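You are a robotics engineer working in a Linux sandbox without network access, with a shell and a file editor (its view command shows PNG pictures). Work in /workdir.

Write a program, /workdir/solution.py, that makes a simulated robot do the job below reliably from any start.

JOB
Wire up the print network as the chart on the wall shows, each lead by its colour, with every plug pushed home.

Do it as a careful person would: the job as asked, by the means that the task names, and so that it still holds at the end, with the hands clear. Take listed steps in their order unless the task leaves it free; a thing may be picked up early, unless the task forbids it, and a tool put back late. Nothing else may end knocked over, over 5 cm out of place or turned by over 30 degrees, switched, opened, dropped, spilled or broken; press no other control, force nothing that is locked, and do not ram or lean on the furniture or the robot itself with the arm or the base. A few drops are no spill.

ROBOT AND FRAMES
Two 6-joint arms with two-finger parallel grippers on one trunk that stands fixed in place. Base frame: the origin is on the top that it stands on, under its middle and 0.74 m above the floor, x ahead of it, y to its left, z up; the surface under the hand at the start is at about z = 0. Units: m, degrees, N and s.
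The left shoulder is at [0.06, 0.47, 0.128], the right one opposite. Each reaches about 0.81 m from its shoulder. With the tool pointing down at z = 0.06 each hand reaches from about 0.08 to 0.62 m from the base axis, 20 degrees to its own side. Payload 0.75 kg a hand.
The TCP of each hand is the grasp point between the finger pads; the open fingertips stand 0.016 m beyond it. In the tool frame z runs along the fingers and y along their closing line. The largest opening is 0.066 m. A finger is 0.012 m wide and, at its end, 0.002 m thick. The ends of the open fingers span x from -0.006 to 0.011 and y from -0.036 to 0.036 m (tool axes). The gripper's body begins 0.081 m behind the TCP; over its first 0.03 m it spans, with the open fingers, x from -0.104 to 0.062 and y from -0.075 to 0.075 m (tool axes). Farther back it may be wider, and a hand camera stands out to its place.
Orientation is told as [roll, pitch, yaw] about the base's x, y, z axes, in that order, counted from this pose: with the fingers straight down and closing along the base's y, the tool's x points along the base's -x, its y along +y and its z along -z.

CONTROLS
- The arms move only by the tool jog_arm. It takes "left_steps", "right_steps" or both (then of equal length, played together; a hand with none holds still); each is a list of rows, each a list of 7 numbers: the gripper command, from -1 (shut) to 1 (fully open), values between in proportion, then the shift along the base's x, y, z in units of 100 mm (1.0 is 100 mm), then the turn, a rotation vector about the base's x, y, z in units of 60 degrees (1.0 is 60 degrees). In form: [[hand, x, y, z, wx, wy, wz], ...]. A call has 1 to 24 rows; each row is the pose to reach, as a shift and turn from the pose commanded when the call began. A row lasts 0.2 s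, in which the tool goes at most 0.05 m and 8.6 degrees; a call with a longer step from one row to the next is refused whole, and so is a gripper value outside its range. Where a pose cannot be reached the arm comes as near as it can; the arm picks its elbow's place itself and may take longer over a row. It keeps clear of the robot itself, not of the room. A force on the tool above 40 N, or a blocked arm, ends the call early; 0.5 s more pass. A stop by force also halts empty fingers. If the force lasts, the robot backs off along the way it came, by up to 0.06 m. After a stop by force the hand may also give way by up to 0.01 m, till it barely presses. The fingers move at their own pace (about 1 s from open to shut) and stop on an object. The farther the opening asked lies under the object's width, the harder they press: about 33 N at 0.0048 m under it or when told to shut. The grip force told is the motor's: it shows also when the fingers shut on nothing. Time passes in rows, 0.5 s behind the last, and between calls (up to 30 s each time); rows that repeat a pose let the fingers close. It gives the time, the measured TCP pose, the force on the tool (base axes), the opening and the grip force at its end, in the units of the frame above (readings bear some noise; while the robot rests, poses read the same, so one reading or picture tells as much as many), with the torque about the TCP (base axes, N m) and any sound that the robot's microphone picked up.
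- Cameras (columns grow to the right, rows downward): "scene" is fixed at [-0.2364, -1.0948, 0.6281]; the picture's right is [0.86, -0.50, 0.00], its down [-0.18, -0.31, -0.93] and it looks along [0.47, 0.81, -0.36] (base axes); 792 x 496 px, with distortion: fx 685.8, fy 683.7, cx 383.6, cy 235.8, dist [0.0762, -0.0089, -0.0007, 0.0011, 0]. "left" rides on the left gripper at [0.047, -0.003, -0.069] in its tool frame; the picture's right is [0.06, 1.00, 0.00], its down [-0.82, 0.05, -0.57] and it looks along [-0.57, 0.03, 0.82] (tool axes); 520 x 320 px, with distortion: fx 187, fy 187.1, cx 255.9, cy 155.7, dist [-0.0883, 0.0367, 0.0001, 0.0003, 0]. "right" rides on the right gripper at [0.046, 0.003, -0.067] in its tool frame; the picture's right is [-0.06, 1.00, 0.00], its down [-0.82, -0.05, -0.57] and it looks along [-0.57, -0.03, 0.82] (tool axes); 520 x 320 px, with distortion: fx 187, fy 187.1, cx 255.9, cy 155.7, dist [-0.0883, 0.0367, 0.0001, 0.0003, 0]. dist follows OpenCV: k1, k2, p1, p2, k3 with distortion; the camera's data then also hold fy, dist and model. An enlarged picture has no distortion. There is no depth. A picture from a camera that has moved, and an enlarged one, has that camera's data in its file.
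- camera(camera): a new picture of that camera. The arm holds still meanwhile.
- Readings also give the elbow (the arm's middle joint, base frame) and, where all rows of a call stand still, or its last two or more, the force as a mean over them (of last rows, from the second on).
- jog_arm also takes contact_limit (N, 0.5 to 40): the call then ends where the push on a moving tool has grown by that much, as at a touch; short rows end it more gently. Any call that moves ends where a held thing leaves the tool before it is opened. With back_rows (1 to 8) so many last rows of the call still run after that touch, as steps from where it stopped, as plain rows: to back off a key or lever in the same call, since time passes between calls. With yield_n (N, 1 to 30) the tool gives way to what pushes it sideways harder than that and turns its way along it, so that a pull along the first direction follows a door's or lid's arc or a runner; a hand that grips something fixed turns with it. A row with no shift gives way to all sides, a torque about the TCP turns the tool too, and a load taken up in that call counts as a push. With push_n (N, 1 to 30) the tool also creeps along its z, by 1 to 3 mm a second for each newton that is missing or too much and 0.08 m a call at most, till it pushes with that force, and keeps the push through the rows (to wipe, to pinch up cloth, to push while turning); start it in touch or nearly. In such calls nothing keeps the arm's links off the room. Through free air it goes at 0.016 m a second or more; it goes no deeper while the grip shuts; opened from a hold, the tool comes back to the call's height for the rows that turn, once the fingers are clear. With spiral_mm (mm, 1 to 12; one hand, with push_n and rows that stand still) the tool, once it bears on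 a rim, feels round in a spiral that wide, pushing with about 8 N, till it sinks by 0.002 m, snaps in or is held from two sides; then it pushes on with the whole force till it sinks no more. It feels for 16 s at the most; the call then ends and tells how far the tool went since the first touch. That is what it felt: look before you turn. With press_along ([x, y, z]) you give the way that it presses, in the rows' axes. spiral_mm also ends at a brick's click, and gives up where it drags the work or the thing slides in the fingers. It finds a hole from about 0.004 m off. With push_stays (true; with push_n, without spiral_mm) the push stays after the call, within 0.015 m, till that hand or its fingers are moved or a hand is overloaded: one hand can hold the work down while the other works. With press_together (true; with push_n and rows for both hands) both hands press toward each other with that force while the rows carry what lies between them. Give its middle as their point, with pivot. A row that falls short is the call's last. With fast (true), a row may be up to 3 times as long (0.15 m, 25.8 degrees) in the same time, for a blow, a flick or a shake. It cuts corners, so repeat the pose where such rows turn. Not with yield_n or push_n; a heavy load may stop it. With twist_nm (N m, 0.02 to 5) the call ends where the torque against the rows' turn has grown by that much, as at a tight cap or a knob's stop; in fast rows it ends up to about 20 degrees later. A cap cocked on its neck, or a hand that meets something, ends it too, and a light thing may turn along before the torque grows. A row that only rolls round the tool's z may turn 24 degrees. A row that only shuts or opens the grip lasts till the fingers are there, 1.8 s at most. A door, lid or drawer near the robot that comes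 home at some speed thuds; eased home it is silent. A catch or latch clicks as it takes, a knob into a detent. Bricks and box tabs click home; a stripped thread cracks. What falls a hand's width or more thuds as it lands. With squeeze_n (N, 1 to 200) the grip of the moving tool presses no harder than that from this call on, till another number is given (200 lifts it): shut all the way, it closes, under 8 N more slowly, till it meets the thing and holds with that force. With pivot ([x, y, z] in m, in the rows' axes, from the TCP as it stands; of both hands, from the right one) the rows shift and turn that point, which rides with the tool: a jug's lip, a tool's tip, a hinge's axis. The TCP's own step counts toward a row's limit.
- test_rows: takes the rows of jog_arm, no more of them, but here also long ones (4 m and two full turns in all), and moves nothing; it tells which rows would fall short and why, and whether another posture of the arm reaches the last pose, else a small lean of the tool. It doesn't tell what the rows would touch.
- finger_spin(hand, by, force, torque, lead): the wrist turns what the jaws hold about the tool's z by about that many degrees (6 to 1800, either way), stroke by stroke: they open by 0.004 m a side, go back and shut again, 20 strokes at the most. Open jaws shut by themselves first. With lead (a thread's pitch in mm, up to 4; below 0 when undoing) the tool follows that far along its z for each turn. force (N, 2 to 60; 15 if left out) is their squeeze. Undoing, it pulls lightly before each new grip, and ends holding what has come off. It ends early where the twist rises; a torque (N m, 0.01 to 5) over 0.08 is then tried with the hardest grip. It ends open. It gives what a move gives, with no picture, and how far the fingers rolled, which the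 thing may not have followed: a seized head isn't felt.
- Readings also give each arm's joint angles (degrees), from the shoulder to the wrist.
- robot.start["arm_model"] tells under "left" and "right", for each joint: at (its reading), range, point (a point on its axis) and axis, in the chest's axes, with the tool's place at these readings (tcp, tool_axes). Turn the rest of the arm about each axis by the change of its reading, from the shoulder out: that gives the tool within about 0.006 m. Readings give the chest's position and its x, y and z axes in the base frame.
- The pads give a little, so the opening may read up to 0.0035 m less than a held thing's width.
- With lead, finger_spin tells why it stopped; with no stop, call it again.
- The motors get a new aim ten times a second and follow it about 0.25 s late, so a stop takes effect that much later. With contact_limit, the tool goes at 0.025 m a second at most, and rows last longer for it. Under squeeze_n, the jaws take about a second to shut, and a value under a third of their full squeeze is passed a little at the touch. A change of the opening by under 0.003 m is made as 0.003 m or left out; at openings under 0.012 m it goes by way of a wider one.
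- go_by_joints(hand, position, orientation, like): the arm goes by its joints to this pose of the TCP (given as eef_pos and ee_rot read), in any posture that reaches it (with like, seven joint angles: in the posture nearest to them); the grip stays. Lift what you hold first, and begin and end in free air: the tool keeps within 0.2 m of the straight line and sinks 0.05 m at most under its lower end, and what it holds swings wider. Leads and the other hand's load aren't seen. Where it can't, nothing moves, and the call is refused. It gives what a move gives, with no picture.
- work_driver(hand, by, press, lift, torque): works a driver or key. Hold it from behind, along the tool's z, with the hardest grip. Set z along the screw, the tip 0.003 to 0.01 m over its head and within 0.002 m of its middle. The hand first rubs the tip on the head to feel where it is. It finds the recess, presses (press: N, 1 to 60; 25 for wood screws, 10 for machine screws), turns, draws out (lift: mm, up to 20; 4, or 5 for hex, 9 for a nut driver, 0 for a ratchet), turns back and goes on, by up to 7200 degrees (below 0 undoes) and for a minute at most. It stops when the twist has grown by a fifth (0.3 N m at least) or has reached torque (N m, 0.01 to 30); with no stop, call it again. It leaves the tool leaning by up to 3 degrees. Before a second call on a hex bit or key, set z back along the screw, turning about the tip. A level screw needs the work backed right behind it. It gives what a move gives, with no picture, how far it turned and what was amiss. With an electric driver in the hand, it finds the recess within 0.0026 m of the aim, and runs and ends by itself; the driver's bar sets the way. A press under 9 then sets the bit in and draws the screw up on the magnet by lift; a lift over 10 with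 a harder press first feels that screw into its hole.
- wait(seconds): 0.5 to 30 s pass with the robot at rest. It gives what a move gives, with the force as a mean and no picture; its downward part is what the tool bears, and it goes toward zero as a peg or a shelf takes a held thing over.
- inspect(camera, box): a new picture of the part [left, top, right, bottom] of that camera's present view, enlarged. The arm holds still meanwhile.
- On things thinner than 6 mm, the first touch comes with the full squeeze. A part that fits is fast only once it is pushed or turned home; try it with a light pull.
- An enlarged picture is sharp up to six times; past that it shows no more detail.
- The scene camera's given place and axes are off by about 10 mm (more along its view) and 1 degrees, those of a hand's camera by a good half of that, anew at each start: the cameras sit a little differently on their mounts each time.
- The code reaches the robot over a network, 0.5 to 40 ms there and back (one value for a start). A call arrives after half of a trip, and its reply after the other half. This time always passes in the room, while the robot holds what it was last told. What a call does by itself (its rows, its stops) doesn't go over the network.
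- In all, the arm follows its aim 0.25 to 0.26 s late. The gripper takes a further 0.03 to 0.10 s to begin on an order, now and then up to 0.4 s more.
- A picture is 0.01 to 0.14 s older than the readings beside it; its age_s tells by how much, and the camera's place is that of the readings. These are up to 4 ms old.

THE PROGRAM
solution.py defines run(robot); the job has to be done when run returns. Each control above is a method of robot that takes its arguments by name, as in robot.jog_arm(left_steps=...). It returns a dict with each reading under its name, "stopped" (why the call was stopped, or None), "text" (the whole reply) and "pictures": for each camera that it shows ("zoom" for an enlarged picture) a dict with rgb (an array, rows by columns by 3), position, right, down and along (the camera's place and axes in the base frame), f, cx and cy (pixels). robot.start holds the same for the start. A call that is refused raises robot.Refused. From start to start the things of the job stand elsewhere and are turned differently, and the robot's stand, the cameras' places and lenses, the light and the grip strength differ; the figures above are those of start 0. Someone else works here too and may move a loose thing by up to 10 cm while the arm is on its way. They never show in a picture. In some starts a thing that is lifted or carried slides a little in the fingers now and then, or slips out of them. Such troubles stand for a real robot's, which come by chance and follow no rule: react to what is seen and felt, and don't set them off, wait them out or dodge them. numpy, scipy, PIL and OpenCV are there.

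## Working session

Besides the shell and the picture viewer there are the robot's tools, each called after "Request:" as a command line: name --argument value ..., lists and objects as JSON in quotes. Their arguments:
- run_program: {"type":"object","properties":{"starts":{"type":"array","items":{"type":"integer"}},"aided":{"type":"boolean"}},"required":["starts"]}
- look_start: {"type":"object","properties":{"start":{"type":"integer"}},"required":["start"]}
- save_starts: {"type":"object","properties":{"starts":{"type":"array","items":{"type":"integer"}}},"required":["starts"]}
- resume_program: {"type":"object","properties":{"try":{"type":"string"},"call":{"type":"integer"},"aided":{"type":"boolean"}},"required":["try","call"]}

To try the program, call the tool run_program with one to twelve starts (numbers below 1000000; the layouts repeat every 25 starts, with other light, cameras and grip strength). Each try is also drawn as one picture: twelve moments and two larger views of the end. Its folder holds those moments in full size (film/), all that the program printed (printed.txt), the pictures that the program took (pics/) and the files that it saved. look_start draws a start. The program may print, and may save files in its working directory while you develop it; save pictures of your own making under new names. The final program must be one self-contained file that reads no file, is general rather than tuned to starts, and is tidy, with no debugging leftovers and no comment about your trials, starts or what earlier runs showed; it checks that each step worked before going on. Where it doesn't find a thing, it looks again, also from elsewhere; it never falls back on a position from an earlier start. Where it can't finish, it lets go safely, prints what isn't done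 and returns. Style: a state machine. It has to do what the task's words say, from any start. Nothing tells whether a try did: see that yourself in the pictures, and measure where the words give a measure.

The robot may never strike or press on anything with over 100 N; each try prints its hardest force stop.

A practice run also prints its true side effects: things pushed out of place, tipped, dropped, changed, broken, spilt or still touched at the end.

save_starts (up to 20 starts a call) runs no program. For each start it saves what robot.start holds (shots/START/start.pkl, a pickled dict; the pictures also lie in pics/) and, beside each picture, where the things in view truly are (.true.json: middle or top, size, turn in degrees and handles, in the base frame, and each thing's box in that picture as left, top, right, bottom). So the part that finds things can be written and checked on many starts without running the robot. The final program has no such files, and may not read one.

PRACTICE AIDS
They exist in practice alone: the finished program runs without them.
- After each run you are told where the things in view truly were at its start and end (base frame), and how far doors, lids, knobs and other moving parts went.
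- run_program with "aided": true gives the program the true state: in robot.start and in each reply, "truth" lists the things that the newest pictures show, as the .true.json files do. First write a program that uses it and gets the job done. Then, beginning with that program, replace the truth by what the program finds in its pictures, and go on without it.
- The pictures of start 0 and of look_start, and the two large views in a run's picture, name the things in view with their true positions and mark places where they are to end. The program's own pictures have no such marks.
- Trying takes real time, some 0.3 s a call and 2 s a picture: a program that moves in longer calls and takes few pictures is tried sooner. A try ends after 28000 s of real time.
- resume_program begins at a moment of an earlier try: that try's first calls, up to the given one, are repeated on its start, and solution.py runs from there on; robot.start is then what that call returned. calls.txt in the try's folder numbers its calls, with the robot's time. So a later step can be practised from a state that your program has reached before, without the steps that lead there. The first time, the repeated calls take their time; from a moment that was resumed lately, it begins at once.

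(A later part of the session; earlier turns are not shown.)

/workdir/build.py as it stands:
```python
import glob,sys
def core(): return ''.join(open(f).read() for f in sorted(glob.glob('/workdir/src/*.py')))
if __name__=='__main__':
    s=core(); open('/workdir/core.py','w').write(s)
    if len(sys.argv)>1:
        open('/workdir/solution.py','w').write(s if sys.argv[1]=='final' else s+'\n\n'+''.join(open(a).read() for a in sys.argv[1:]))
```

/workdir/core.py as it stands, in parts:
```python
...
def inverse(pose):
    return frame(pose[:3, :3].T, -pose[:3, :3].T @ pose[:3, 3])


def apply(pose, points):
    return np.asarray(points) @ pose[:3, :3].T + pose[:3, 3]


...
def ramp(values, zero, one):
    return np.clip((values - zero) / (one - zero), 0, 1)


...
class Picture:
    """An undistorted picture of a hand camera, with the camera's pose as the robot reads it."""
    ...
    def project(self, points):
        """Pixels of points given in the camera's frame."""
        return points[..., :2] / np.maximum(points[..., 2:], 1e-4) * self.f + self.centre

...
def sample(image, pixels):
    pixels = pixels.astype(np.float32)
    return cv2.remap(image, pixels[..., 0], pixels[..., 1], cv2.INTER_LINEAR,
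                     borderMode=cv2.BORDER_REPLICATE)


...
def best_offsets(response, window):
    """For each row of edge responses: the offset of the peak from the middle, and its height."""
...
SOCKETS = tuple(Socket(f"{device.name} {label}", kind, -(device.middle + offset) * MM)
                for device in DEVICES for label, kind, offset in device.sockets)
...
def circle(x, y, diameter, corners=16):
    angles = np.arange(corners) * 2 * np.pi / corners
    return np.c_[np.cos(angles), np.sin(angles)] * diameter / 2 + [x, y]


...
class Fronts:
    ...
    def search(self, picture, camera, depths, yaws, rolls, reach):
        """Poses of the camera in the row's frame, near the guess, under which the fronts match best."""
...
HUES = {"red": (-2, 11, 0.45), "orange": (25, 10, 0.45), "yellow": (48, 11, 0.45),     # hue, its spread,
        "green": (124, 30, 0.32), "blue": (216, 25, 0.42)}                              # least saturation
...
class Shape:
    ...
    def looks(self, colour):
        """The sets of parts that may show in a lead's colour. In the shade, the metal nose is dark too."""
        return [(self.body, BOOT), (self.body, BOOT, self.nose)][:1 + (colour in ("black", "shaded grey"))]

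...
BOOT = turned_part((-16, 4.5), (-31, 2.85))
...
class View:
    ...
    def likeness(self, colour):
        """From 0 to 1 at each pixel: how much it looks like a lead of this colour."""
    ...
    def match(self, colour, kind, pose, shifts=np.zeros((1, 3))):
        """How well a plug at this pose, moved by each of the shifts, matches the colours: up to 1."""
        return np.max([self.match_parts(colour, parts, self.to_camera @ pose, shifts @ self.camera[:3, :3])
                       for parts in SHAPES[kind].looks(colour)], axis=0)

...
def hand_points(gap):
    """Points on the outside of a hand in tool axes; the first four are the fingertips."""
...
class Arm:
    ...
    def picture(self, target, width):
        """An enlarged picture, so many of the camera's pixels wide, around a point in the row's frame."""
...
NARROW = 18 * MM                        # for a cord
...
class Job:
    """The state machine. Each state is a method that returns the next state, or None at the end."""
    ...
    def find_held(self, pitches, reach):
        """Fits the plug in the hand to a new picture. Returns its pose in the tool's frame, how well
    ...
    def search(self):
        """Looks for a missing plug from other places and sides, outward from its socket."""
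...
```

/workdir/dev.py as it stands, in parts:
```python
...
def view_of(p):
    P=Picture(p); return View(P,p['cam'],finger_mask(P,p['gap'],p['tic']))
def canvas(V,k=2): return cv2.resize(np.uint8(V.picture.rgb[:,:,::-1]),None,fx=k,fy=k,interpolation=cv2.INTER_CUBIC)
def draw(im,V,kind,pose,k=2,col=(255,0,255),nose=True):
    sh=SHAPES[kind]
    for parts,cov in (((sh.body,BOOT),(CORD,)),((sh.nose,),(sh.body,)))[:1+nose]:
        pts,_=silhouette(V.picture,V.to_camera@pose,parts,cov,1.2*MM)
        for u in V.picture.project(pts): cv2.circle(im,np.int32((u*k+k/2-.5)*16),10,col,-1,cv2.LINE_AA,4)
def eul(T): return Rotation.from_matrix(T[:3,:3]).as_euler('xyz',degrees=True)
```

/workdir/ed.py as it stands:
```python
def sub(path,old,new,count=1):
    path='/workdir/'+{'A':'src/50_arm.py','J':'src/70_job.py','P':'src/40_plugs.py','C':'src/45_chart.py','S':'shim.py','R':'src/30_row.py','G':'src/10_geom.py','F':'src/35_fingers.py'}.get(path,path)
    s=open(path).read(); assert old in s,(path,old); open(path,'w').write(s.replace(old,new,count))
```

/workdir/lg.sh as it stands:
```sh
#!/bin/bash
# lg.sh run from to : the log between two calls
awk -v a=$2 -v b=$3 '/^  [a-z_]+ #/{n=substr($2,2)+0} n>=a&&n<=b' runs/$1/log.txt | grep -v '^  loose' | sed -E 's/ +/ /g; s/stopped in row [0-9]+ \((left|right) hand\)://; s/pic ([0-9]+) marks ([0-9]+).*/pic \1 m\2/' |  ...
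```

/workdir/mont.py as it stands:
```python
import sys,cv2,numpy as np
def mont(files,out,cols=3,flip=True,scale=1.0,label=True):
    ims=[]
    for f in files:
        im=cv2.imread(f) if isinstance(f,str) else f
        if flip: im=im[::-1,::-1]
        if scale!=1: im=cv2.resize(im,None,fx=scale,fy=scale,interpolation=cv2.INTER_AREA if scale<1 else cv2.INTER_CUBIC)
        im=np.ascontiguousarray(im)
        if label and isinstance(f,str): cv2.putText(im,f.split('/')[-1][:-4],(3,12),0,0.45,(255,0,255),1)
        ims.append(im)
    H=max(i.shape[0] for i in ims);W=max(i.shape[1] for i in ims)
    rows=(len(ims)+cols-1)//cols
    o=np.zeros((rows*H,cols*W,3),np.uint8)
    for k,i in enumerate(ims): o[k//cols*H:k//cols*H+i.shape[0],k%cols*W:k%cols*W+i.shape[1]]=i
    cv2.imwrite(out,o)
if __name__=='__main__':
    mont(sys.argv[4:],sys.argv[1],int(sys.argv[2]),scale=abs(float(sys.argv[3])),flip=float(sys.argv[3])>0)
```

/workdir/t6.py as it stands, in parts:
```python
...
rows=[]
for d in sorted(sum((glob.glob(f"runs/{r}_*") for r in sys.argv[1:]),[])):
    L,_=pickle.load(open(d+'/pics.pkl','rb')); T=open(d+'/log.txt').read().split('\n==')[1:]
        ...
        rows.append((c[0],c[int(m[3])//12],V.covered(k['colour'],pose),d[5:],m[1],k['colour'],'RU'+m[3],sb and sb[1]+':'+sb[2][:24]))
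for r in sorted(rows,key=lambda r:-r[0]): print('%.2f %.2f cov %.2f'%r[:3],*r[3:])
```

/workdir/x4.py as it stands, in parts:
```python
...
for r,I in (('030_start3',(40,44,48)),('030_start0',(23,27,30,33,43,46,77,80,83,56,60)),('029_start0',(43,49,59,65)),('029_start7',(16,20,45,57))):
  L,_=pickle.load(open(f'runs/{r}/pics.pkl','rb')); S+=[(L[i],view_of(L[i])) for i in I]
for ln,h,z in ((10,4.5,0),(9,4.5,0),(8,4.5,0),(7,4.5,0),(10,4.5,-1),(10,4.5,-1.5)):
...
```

View /workdir/v/a.png

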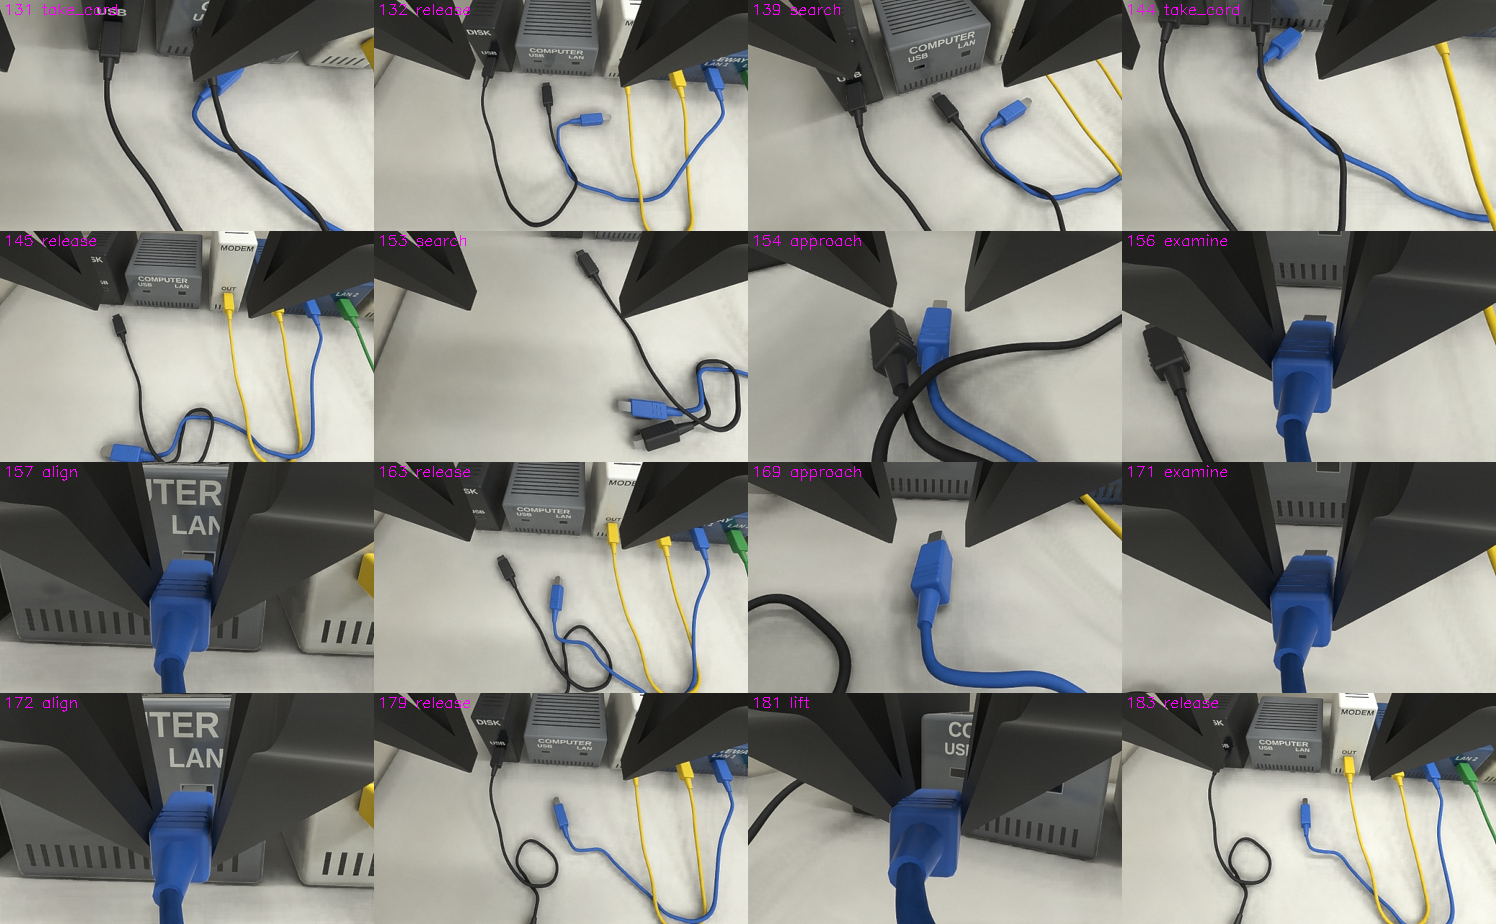

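```bash
cd /workdir && cat > pk.py <<'EOF'
# pk.py run from to [from to..]: which pictures, by state
import sys,re
st='';c=0;o=[];R=list(map(int,sys.argv[2:]))
for l in open(f'/workdir/runs/{sys.argv[1]}/log.txt'):
    m=re.match(r'  (\w+) #(\d+)',l)
    if m: st,c=m[1],int(m[2])
    m=re.match(r'    pic (\d+)',l)
    if m and any(a<=c<=b for a,b in zip(R[::2],R[1::2])): o.append(f'{m[1]}:{st[:3]}{c}')
print(sys.argv[1],*o)
EOF
cat > mv.py <<'EOF'
# mv.py cols scale run:i,j,k run:i,.. : pictures of several runs
from dev import *
from mont import mont
ims=[]; k=float(sys.argv[2])
for a in sys.argv[3:]:
    r,ids=a.split(':'); L,_=pickle.load(open(f'runs/{r}/pics.pkl','rb'))
    for i in map(int,ids.split(',')):
        p=L[i]; V=type('V',(),dict(picture=Picture(p),to_camera=inverse(p['cam']))); im=canvas(V,k)
        if 'grip' in p:
            for u in V.picture.project(apply(V.to_camera@p['grip'],hand_points(NARROW)[:4])): cv2.circle(im,np.int32(u*k),3,(255,255,0),-1)
        im=np.ascontiguousarray(im[::-1,::-1]); cv2.putText(im,f"s{r.split('start')[1]} {i} {p['tag']}",(3,14),0,0.5,(255,0,255),1); ims.append(im)
mont(ims,'v/a.png',int(sys.argv[1]),flip=False)
EOF
python3 pk.py 041_start27 170 260 325 365; python3 pk.py 041_start30 100 135 210 235 280 325; python3 pk.py 041_start33 275 440;  python3 pk.py 041_start35 262 345; python3 pk.py 041_start37 345 480; python3 sm.py 041_start27 v | cut -c1-50 | head -12
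```

```text
041_start27 42:rel171 43:app175 44:lif181 45:exa183 46:ali185 47:app196 48:tak200 49:rel207 50:app211 51:lif218 52:exa220 53:ali222 54:exa233 55:ali235 56:exa246 57:ali248 72:tak336 73:rel343 74:che347 75:che350 76:che352 77:che355 78:che355 79:sea359 80:sea359 81:sea363 82:app365
041_start30 28:app106 29:lif112 30:exa114 31:ali116 32:exa129 33:rel132 49:app213 50:lif219 51:exa221 52:ali223 53:exa233 54:ali235 60:sea281 61:app283 62:lif290 63:exa292 64:ali294 65:exa306 66:ali308 67:exa319 68:rel323
041_start33 59:rel275 60:app279 61:tak283 62:rel290 63:app294 64:tak297 65:rel304 66:app308 67:lif314 68:exa316 69:ali318 70:rel327 71:app331 72:lif339 73:exa341 74:ali343 75:exa351 76:ali353 77:exa363 78:ali365 79:exa376 80:ali378 81:rel392 82:app396 83:lif402 84:exa404 85:rel408 86:tak412 87:rel419 88:app423 89:lif430 90:exa432 91:ali434
041_start35 59:app266 60:app266 61:lif274 62:rel277 63:app281 64:lif287 65:exa289 66:ali291 67:rel304 68:tak308 69:rel315 70:app319 71:lif325 72:exa327 73:rel331 74:tak335 75:rel342
041_start37 77:rel348 78:app352 79:rel355 80:app359 81:rel362 82:tak366 83:rel373 84:tak377 85:rel384 86:app388 87:rel396 88:app400 89:tak403 90:rel410 91:app414 92:lif422 93:rel426 94:sea430 95:sea430 96:app434 97:rel440 98:app444 99:lif450 100:exa452 101:ali454 102:tak466 103:rel468 104:tak472 105:rel479
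### 041_start27 ['END 797.4 504 seated 14 checked 
#36 orange POWER DC B right 30 (-77,-456,7;-19) 0.
#59 black DISK USB left 30 (-163,288,6;35) 0.95 h(
#83 black COMPUTER USB left 25 (-113,235,6;-45) 0.
#104 blue COMPUTER LAN left 30 (-84,184,7;6) 0.96 
#129 grey PRINT SERVER USB right 30 (-46,-161,6;15
#152 green PRINT SERVER LAN right 30 (-38,-81,7;11
#175 green GATEWAY LAN 2 right 30 (-50,-29,7;10) 1
#196 blue GATEWAY LAN 1 left 30 (-68,126,7;-19) 0.
#200 blue GATEWAY LAN 1 left 30 INDIRECT-CORD (-69
#211 blue GATEWAY LAN 1 left 25 (-136,100,7;-45) 0
#265 yellow MODEM OUT left 30 (-59,68,7;-4) 0.93 R
```

```bash
cd /workdir && python3 mv.py 4 0.72 041_start27:42,48,49,50,52,53,72,73 041_start30:28,30,32,33,49,51,60,61
```

```text
(no output)
```

View /workdir/v/a.png

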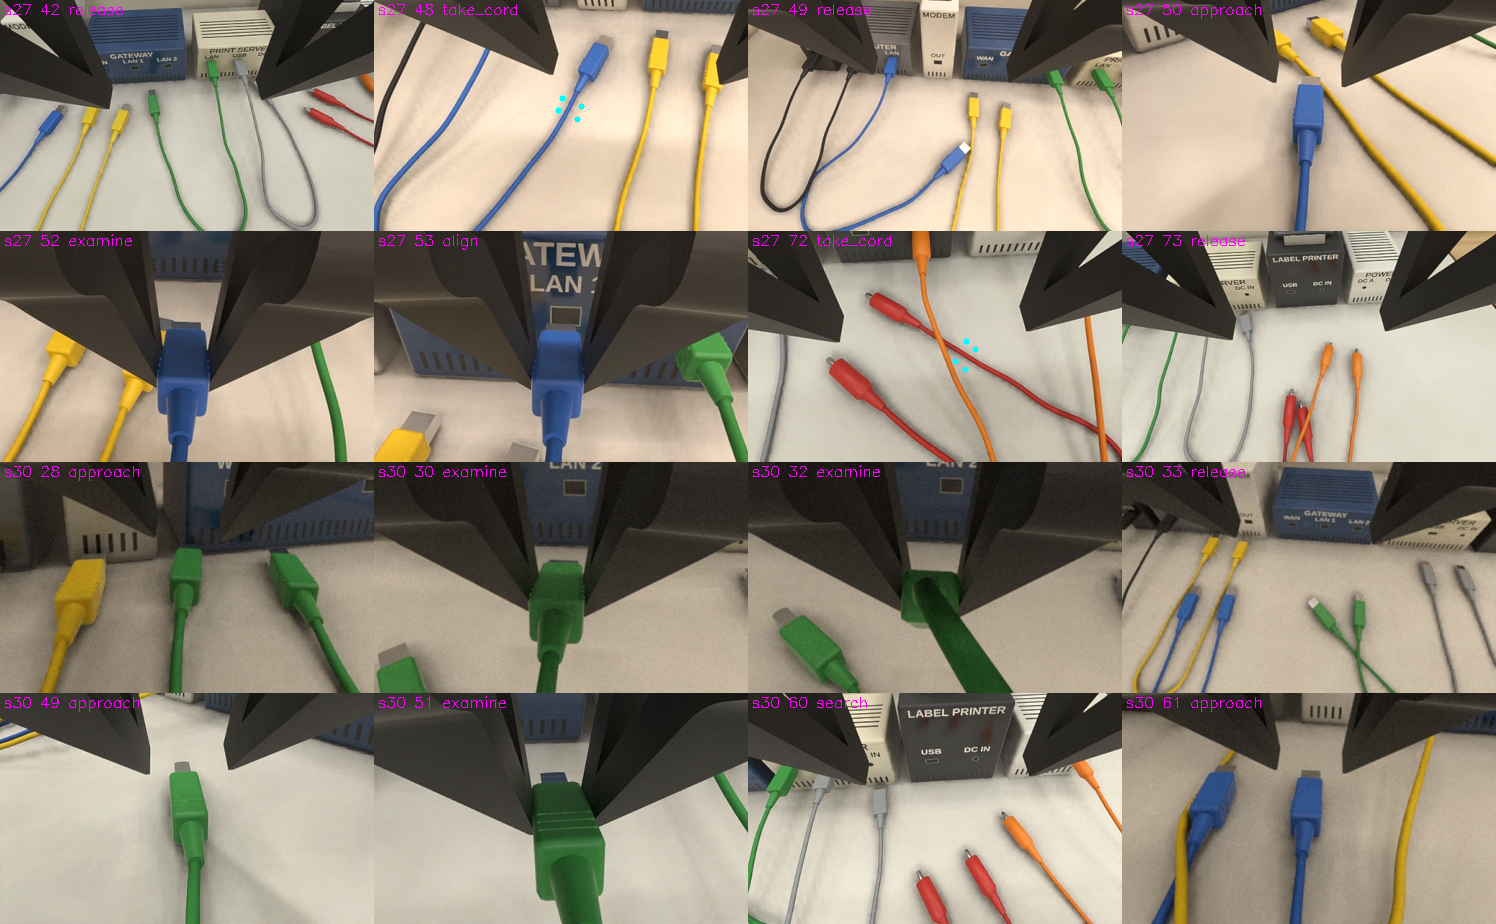

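```bash
cd /workdir && python3 mv.py 4 0.72 041_start33:59,60,62,63,70,73,81,85 041_start35:59,61,62,63,65,67,69,72
```

```text
(no output)
```

View /workdir/v/a.png

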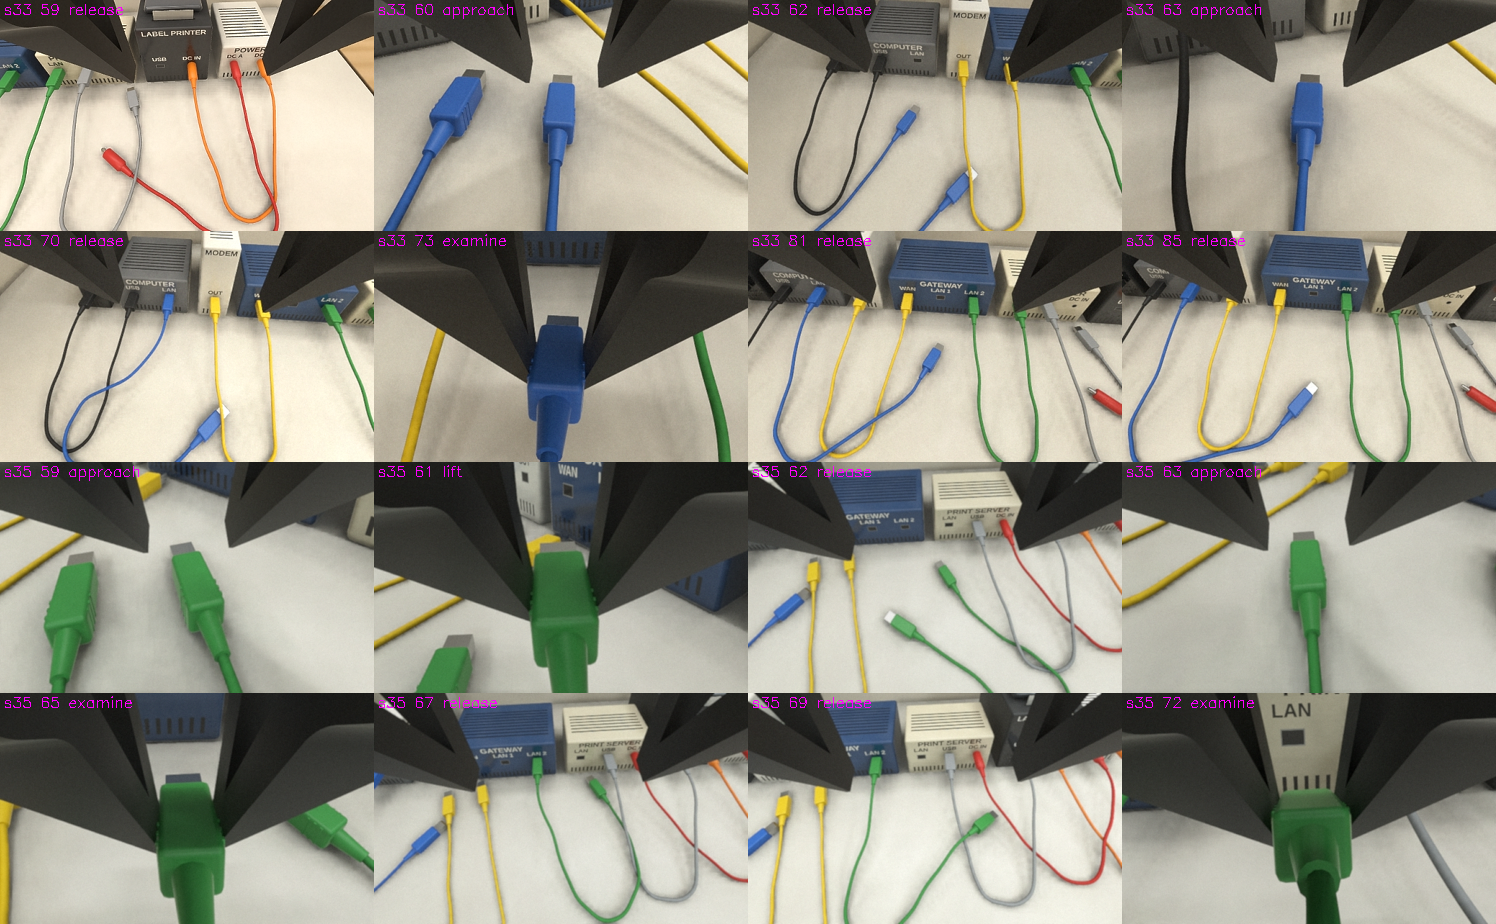

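```bash
cd /workdir && ./lg.sh 041_start33 339 391 140 | grep -E 'held|enter|went|push|withdraw' ; ./lg.sh 041_start33 343 347 140; grep -B2 -A3 'left the tool' runs/041_start35/log.txt | cut -c1-200
```

```text
 held [ 0.8 -0. -9.8 0.2 -8.9 -1.1] 0.79 was 0.93 [ 0.6 -11.1 0.9] gap 13.9 32.8
 held [ 0.8 0. -11.4 0.2 1. -0.8] 0.97 was 0.72 [ 0.8 -9.8 -8.9] gap 13.9 33.3
 enter #348 t=530.8
 #349 tip [-0.6 -6.1 1.4 3.2 6.5 -1.2] F [-0.6 0.6 -0.4] gap 13.8 the left went: [0.0011, -0.0009, 0.0018]  the force on the tool passed its
 withdraw #349 t=544.8
 held [ 0.6 -0.1 -10. 0.1 -8.6 -0.3] 0.76 was 0.94 [ 0.8 -11.4 1. ] gap 13.8 32.9
 held [ 0.5 0. -11.4 0.3 1.7 0.1] 0.94 was 0.69 [ 0.6 -10. -8.6] gap 13.8 33.2
 enter #359 t=554.2
 #360 tip [ 0.8 -3.2 -10.5 2.2 2.8 -3.5] F [-30.6 13.7 -3. ] gap 13.8 the left went: [0.0008, -0.0004, -0.0113]
 withdraw #361 t=564.8
 held [ 0.8 -0.1 -10.3 0. -10.2 -0.1] 0.87 was 0.84 [ 0.6 -10. -8.6] gap 13.8 33.2
 held [ 0.6 0. -11.6 0.1 1.3 0.5] 0.95 was 0.74 [ 0.8 -10.3 -10.2] gap 13.8 32.3
 enter #372 t=575.6
 #373 tip [ 4.5 -0.3 7.1 0.9 2.9 -5.9] F [-31.4 10.2 0. ] gap 13.8 the left went: [0.0042, 0.0037, 0.0052]
 withdraw #374 t=594.0
 held [ 0.7 -0. -10.5 0.2 -8.8 -0.4] 0.79 was 0.84 [ 0.8 -10.3 -10.2] gap 13.8 33.0
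 held [ 0.4 -0. -11.6 0.3 2.6 -0. ] 0.89 was 0.63 [ 0.7 -10.5 -8.8] gap 13.8 33.3
 enter #387 t=605.8
 #388 tip [ 3.3 -7.3 -1.1 -0.2 3.7 -3.1] F [ 8.2 -7.7 1.6] gap 13.9 the left went: [0.0038, -0.0012, 0.0025]  the force on the tool passed i
 withdraw #388 t=622.0
 align #343 t=526.0
 #344 tip [-42. -0.2 29.2 0.3 0.5 0. ] F [ 7.2 -6.4 -1.6] gap 13.9 
 #345 tip [-13.2 0.7 10.4 -0.1 -0.1 0. ] F [-9.5 8.3 -0.5] gap 13.9 
 pic 74 m386
 held [ 0.8 0. -11.4 0.2 1. -0.8] 0.97 was 0.72 [ 0.8 -9.8 -8.9] gap 13.9 33.3
 #347 tip [-5.4 -3.2 8.6 2.8 3.7 0.6] F [-5.8 5.3 -0.2] gap 13.9 
 #348 tip [-0.6 -2.8 7.8 2.6 2.7 1.1] F [-1.4 -2.4 5.2] gap 13.9 
    covered 0.00
  examine #276 t=453.9
    #277 tip [-87.1  -0.7   8.4  -1.9  21.2  -0.9] F [-4.  -6.9 -1.2] gap 0.0 stopped in row 14 (right hand): the held thing left the tool; 
  !! SETBACK examine PRINT SERVER LAN Setback stopped in row 14 (right hand): the held thing left the tool; the commanded pose is now the measured one -> release
  release #277 t=458.1
    pic 62 marks 882 882 [-0.4  0.   0.3  0.1  0.1 -0. ] chi 1
  loose yel(-53,92,17,0.9;-50,36,20,0.6) gre(-140,-53,56,0.9;-73,-117,26,0.9) blu(-104,108,-39,1.0)
```

```bash
cd /workdir && grep -h -E '^==|held' runs/04[01]_*/log.txt runs/037*/log.txt | python3 -c "
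import sys,re,collections,numpy as np
D=collections.defaultdict(list); st=0
for l in sys.stdin:
    if l.startswith('=='): k=' '.join(l.split()[1:4]).replace(' left','').replace(' right',''); st=0; continue
    m=re.search(r'held \[([^\]]*)\] (\S+) was (\S+)',l)
    if not m: continue
    x=list(map(float,m[1].split())); st+=1
    if st==1: a=(x[4],float(m[2]),float(m[3]))
    if st==2: D[k].append((*a,x[4],float(m[2]),float(m[3])))
for k,v in sorted(D.items()): v=np.array(v); print('%-24s'%k,len(v),'exam pitch %.1f sd %.1f score %.2f prior %.2f | align pitch %.1f sd %.1f score %.2f was %.2f'%(np.median(v[:,0]),v[:,0].std(),v[:,1].mean(),v[:,2].mean(),np.median(v[:,3]),v[:,3].std(),v[:,4].mean(),v[:,5].mean()))
"; python3 - <<'EOF'
import sys; sys.path.insert(0,'/workdir')
from dev import *
from mont import mont
ims=[]
for r,i in (('041_start33',73),('041_start33',74),('041_start27',52),('041_start33',68)):
    L,_=pickle.load(open(f'runs/{r}/pics.pkl','rb')); p=L[i]; V=view_of(p); k=2
    for mode in (0,1):
        im=canvas(V,k) if not mode else cv2.cvtColor(cv2.resize(np.uint8(255*V.likeness('blue')),None,fx=k,fy=k),cv2.COLOR_GRAY2BGR)
        if not mode: im=np.uint8(255*(im/255.)**0.6)
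        draw(im,V,'lan',p['fits'][-1][2],k)
        if mode: draw(im,V,'lan',p['tool']@p['task']['held'],k,(0,255,0),False)
        u=np.int32(V.picture.project(apply(V.to_camera@p['fits'][-1][2],[0,0,0]))*k); im=cv2.copyMakeBorder(im,200,200,200,200,0)
        ims.append(np.ascontiguousarray(im[u[1]+200-170:u[1]+200+150,u[0]+200-150:u[0]+200+150][::-1,::-1]))
mont(ims,'v/a.png',4,flip=False)
EOF
```

```text
black COMPUTER USB       26 exam pitch -0.2 sd 3.0 score 0.97 prior 0.94 | align pitch -3.2 sd 4.8 score 0.59 was 0.56
black DISK USB           25 exam pitch -0.3 sd 0.5 score 0.99 prior 0.95 | align pitch -4.3 sd 5.1 score 0.46 was 0.41
blue COMPUTER LAN        27 exam pitch 1.3 sd 1.7 score 0.89 prior 0.88 | align pitch 2.1 sd 1.8 score 0.90 was 0.89
blue GATEWAY LAN         27 exam pitch -2.2 sd 4.7 score 0.87 prior 0.89 | align pitch 1.2 sd 2.7 score 0.83 was 0.79
green GATEWAY LAN        26 exam pitch -0.2 sd 1.5 score 0.94 prior 0.93 | align pitch 1.3 sd 1.8 score 0.95 was 0.94
green PRINT SERVER       24 exam pitch 0.3 sd 0.9 score 0.94 prior 0.93 | align pitch 0.3 sd 1.1 score 0.95 was 0.94
grey LABEL PRINTER       24 exam pitch -0.5 sd 0.6 score 0.96 prior 0.94 | align pitch 0.4 sd 5.8 score 0.77 was 0.74
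grey PRINT SERVER        24 exam pitch -0.2 sd 0.6 score 0.97 prior 0.93 | align pitch -0.3 sd 3.5 score 0.85 was 0.83
orange LABEL PRINTER     25 exam pitch -0.1 sd 1.4 score 0.93 prior 0.93 | align pitch -0.3 sd 1.4 score 0.91 was 0.92
orange POWER DC          25 exam pitch -0.3 sd 0.9 score 0.92 prior 0.92 | align pitch 0.5 sd 1.1 score 0.93 was 0.92
red POWER DC             24 exam pitch 0.2 sd 1.2 score 0.90 prior 0.88 | align pitch 0.8 sd 1.2 score 0.91 was 0.93
red PRINT SERVER         25 exam pitch -0.1 sd 0.8 score 0.91 prior 0.88 | align pitch 0.8 sd 0.5 score 0.92 was 0.93
yellow GATEWAY WAN       24 exam pitch 1.0 sd 1.3 score 0.90 prior 0.87 | align pitch 1.7 sd 2.0 score 0.89 was 0.90
yellow MODEM OUT         25 exam pitch 1.3 sd 0.7 score 0.91 prior 0.88 | align pitch 1.4 sd 0.9 score 0.91 was 0.92
```

View /workdir/v/a.png

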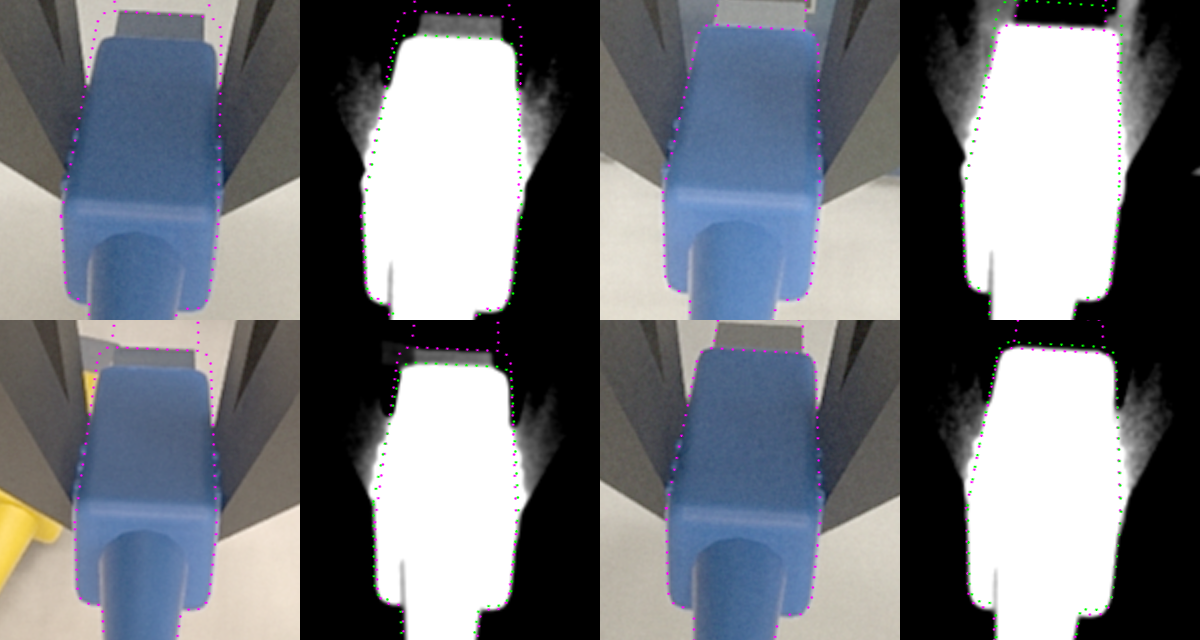

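```bash
cd /workdir && cat > t7.py <<'EOF'
from dev import *
import glob,core
def run(colours,runs):
  out=[]
  for d in sorted(sum((glob.glob(f"runs/{r}_*") for r in runs),[])):
    L,_=pickle.load(open(d+'/pics.pkl','rb'))
    for i,p in enumerate(L):
        k=p['task']
        if p['tag']=='examine' and k['colour'] in colours and L[i-1]['tag']=='lift':
            V=view_of(p); s=SOCKETS[k['socket']]
            T=type('T',(),dict(arm=type('A',(),dict(tool=p['tool'])),held=k['held'],shade=k['colour'].replace('grey','shaded grey'),kind=k['kind']))
            J=type('J',(),dict(task=T,look_at_held=lambda s:V))()
            h,a,b=Job.find_held(J,(0, -4, 4, -8, 8, -13, 13, -19, 19, -26, 26), 9)
            out.append((d[5:],i,s.name,eul(inverse(k['held'])@h)[1],a,b,eul(inverse(k['held'])@inverse(p['tool'])@p['fits'][-1][2])[1]))
  return out
if __name__=='__main__':
  o=run(sys.argv[1].split(','),sys.argv[2:])
  for n in sorted({r[2] for r in o}):
    print(n); print(' old',*['%.0f'%r[6] for r in o if r[2]==n]); print(' new',*['%.0f'%r[3] for r in o if r[2]==n]); print(' sc ',*['%.0f'%(100*(r[4]-r[5])) for r in o if r[2]==n])
EOF
python3 - <<'EOF'
from ed import sub
sub('P','''        """The sets of parts that may show in a lead's colour. In the shade, the metal nose is dark too."""
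        return [(self.body, BOOT), (self.body, BOOT, self.nose)][:1 + (colour in ("black", "shaded grey"))]''','''        """The sets of parts that may show in a lead's colour. The metal nose mirrors shade and blue fronts."""
        return [(self.body, BOOT), (self.body, BOOT, self.nose)][:1 + (colour in ("black", "shaded grey", "blue"))]''')
EOF
python3 build.py; python3 t7.py blue 034 037 040 041
```

```text
COMPUTER LAN
 old 1 1 2 2 1 -0 2 1 2 1 2 1 0 -0 1 2 1 1 1 2 0 1 4 1 3 2 0 2 2 2 1 1 -4 1 1 1
 new 1 1 2 2 1 -0 3 1 3 1 2 1 3 -0 1 2 3 1 1 2 0 1 12 0 3 2 0 2 2 2 3 3 -4 1 3 1
 sc  9 -3 -3 -6 -3 0 7 2 -6 -4 0 4 1 4 1 -3 3 3 4 12 0 -2 -18 5 6 -2 1 4 -12 -2 -6 1 -3 13 -3 -4
GATEWAY LAN 1
 old -2 1 2 -7 0 -4 2 -3 1 -4 -5 0 -5 -0 -2 1 -7 -3 -7 0 -2 -8 1 -10 -3 -4 7 -2 -3 -10 2 9 -2 -7 -3 -5 -7
 new 0 1 2 1 0 2 3 2 2 3 2 1 2 2 -2 1 -7 2 3 2 -0 2 1 -10 -3 3 7 3 2 3 2 13 -2 2 2 3 3
 sc  4 0 -1 1 -6 3 3 -4 2 1 6 2 -4 6 5 -3 15 0 -13 -2 1 -11 -0 -1 10 -9 -17 -13 -13 -0 0 31 4 -5 5 5 -10
```

```bash
cd /workdir && python3 - <<'EOF'
from ed import sub
sub('P','''        """The sets of parts that may show in a lead's colour. The metal nose mirrors shade and blue fronts."""
        return [(self.body, BOOT), (self.body, BOOT, self.nose)][:1 + (colour in ("black", "shaded grey", "blue"))]''','''        """The sets of parts that may show in a lead's colour. In the shade, the metal nose is dark too."""
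        return [(self.body, BOOT), (self.body, BOOT, self.nose)][:1 + (colour in ("black", "shaded grey"))]''')
sub('P','''            leaving = sample(self.likeness(colour), lines - aside) - sample(self.likeness(colour), lines + aside)
            offsets, strength = best_offsets(np.minimum(edge, 1.5) * (0.25 + np.maximum(leaving, 0)) + 0.05 * edge,
                                             window)
''','''            inside, outside = (sample(self.likeness(colour), lines + side * aside) for side in (-1, 1))
            response = np.minimum(edge, 1.5) * (0.25 + np.maximum(inside - outside, 0)) + 0.05 * edge
            if colour in HUES:      # the metal nose mirrors a little of a front's colour
                response *= ramp(inside, 0.4, 0.9)
            offsets, strength = best_offsets(response, window)
''')
EOF
python3 build.py; python3 t7.py blue,green,yellow,red 034 037 040 041 | grep -v '^ sc'
```

```text
COMPUTER LAN
 old 1 1 2 2 1 -0 2 1 2 1 2 1 0 -0 1 2 1 1 1 2 0 1 4 1 3 2 0 2 2 2 1 1 -4 1 1 1
 new 1 1 2 2 1 -0 2 1 2 1 2 1 0 -0 1 2 1 1 1 2 0 1 2 1 3 2 0 1 2 2 1 1 -4 1 1 1
GATEWAY LAN 1
 old -2 1 2 -7 0 -4 2 -3 1 -4 -5 0 -5 -0 -2 1 -7 -3 -7 0 -2 -8 1 -10 -3 -4 7 -2 -3 -10 2 9 -2 -7 -3 -5 -7
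 new -2 1 2 -1 0 -0 2 -3 1 1 1 0 1 -0 -2 1 -7 0 0 0 -2 1 1 -2 -3 1 7 -2 1 1 2 9 -2 0 1 0 1
GATEWAY LAN 2
 old -3 2 1 1 0 0 1 -0 0 -1 1 0 -0 1 1 2 0 0 0 0 0 -0 1 -4 1 1 -1 0 -0 0 -3 0 0 0
 new -3 2 1 1 0 -0 1 -0 -0 -1 1 0 -0 0 1 1 0 0 0 0 0 -0 1 -4 1 1 -1 0 -0 -0 -3 0 -0 0
GATEWAY WAN
 old 1 1 2 2 2 2 2 2 1 2 2 2 2 0 2 1 -3 2 1 1 2 1 2 1 2 1 2 2 1 2 -2 2
 new 1 1 2 2 2 2 2 2 1 2 2 2 2 0 2 1 -3 2 2 1 2 1 2 1 2 1 2 2 1 2 -2 2
MODEM OUT
 old -3 -2 1 2 2 1 2 2 0 2 2 0 1 2 1 1 1 2 2 2 2 2 3 2 1 3 2 2 2 1 1 1 1
 new -3 -2 1 2 2 1 2 2 0 2 2 0 1 2 1 1 1 2 2 2 2 2 3 2 1 3 2 2 2 1 1 1 1
POWER DC A
 old 1 -1 -0 1 -0 -1 -1 1 0 -0 0 1 -1 3 -2 -0 -0 -0 0 -1 -0 -0 -1 -0 0 -0 0 1 1 -0 -0 0 1
 new 1 -1 -0 1 0 -0 -0 1 -0 0 0 1 -1 3 -2 -0 -0 0 0 -0 -0 -0 -0 -0 0 -0 1 2 2 -0 -0 0 1
PRINT SERVER DC IN
 old -0 -1 -0 -12 -0 -0 -1 -6 -13 -0 0 1 0 -0 -0 -0 -1 -1 1 -1 0 -0 -0 -1 -0 0 -0 0 -1 0 -1 0 0
 new 0 -1 0 -12 -0 -0 -0 -5 -13 0 0 2 1 0 0 -0 -1 -1 1 -0 0 -0 -0 -1 -0 0 -0 1 -1 1 -1 0 -0
PRINT SERVER LAN
 old 1 1 1 1 -0 -8 -0 1 0 1 1 1 -0 -0 -0 1 0 0 -0 1 0 1 1 1 -0 1 1 1 -0 -0 -3 -1 0
 new 1 1 1 1 -0 -8 -0 7 -0 1 1 1 -0 -0 -0 -0 -0 0 -0 -0 0 1 1 1 -0 1 1 1 -0 -0 -3 -1 0
```

```bash
cd /workdir && cat > t8.py <<'EOF'
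from t7 import *
from mont import mont
o=[r for r in run(['blue','green'],['034','037','040','041']) if abs(r[3])>3.5]; ims=[]
for r in o:
    L,_=pickle.load(open(glob.glob(f'runs/{r[0]}')[0]+'/pics.pkl','rb')); p=L[r[1]]; V=view_of(p); k=p['task']
    T=type('T',(),dict(arm=type('A',(),dict(tool=p['tool'])),held=k['held'],shade=k['colour'],kind=k['kind']))
    h,a,b=Job.find_held(type('J',(),dict(task=T,look_at_held=lambda s:V))(),(0, -4, 4, -8, 8, -13, 13, -19, 19, -26, 26), 9)
    im=np.uint8(255*(canvas(V,1)/255.)**0.6); draw(im,V,'lan',p['tool']@h,1)
    u=np.int32(V.picture.project(apply(V.to_camera@p['tool']@h,[0,0,0]))); im=cv2.copyMakeBorder(im,200,200,200,200,0)
    im=np.ascontiguousarray(im[u[1]+200-110:u[1]+200+90,u[0]+200-85:u[0]+200+85][::-1,::-1]); cv2.putText(im,'%s %d %.0f'%(r[0].replace('_start','s'),r[1],r[3]),(3,14),0,0.45,(255,0,255),1); ims.append(im); print(r[:2],'%.2f %.2f'%(a,b))
mont(ims,'v/a.png',8,flip=False)
EOF
python3 t8.py
```

```text
('034_start7', 53) 1.00 0.98
('034_start9', 60) 0.58 0.73
('037_start22', 78) 0.82 0.55
('041_start30', 30) 0.89 0.91
('041_start30', 71) 0.70 0.87
('041_start33', 100) 0.94 0.60
('041_start35', 35) 0.86 0.89
```

View /workdir/v/a.png

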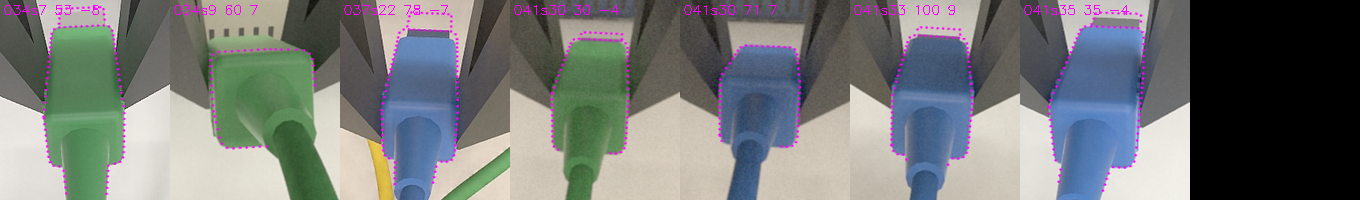

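```bash
cd /workdir && grep -h held runs/041_start29/log.txt | tail -16 | sed -E 's/.*gap/gap/' | tr '\n' ' '; echo; grep -h held runs/041_start29/log.txt | head -30 | sed -E 's/.*gap //; s/ .*//' | tr '\n' ' '; echo; grep -h held runs/041_start30/log.txt | sed -E 's/.*gap //; s/ .*//' | tr '\n' ' '; cat > cr.py <<'EOF'
# cr.py cols halfsize scale run:i,j .. : crops around the task's plug
from dev import *
from mont import mont
ims=[]; H=int(sys.argv[2]); k=float(sys.argv[3])
for a in sys.argv[4:]:
    r,ids=a.split(':'); L,_=pickle.load(open(f'runs/{r}/pics.pkl','rb'))
    for i in map(int,ids.split(',')):
        p=L[i]; V=type('V',(),dict(picture=Picture(p),to_camera=inverse(p['cam']))); t=p['task']
        T=t['plug'] if t['held'] is None else p['tool']@t['held']
        u=np.int32(V.picture.project(apply(V.to_camera@T,[0.004,0,0])))+300; im=cv2.copyMakeBorder(np.uint8(255*(V.picture.rgb[:,:,::-1]/255.)**0.7),300,300,300,300,0)
        h=H if t['held'] is None else int(H*1.5)
        im=cv2.resize(im[u[1]-h:u[1]+h,u[0]-h*3//4:u[0]+h*3//4][::-1,::-1],(int(1.5*H*k),int(2*H*k)),interpolation=cv2.INTER_CUBIC); cv2.putText(im,f"s{r.split('start')[1]} {i}",(3,14),0,0.5,(255,0,255),1); ims.append(im)
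mont(ims,'v/a.png',int(sys.argv[1]),flip=False)
EOF
python3 cr.py 6 60 2.6 041_start29:154,169,180,156,171,36 041_start30:49,51,28,30,61,63
```

```text
gap 13.3 33.0 gap 13.3 33.1 gap 13.3 33.0 gap 13.3 33.3 gap 13.3 32.8 gap 13.3 32.8 gap 13.3 33.2 gap 13.3 33.1 gap 13.3 32.9 gap 13.3 32.7 gap 13.3 33.1 gap 13.3 32.3 gap 13.3 32.8 gap 13.3 33.1 gap 13.3 32.9 gap 13.3 32.8 
12.9 12.9 12.9 12.9 12.9 12.9 14.8 14.8 14.8 14.8 14.8 14.8 14.0 14.0 12.9 12.9 12.9 13.7 13.7 13.7 14.8 14.8 14.8 14.8 14.8 12.9 12.9 12.9 12.9 12.9 
12.9 12.9 12.9 14.8 14.8 14.8 14.8 14.8 14.8 13.7 13.7 13.7 13.7 13.7 13.7 14.8 14.8 14.8 13.7 13.7 13.7 13.3 13.3 13.3 13.3 13.3 13.3 13.3 13.3 13.7 13.7 13.7 13.7 13.7 13.7 13.7 13.7 13.7 13.7 13.7 13.7 13.7 13.7 13.7 14.0 12.9 12.9 12.9 12.9 12.9 12.9 14.8 14.8 14.8 12.9 12.9 12.9 
```

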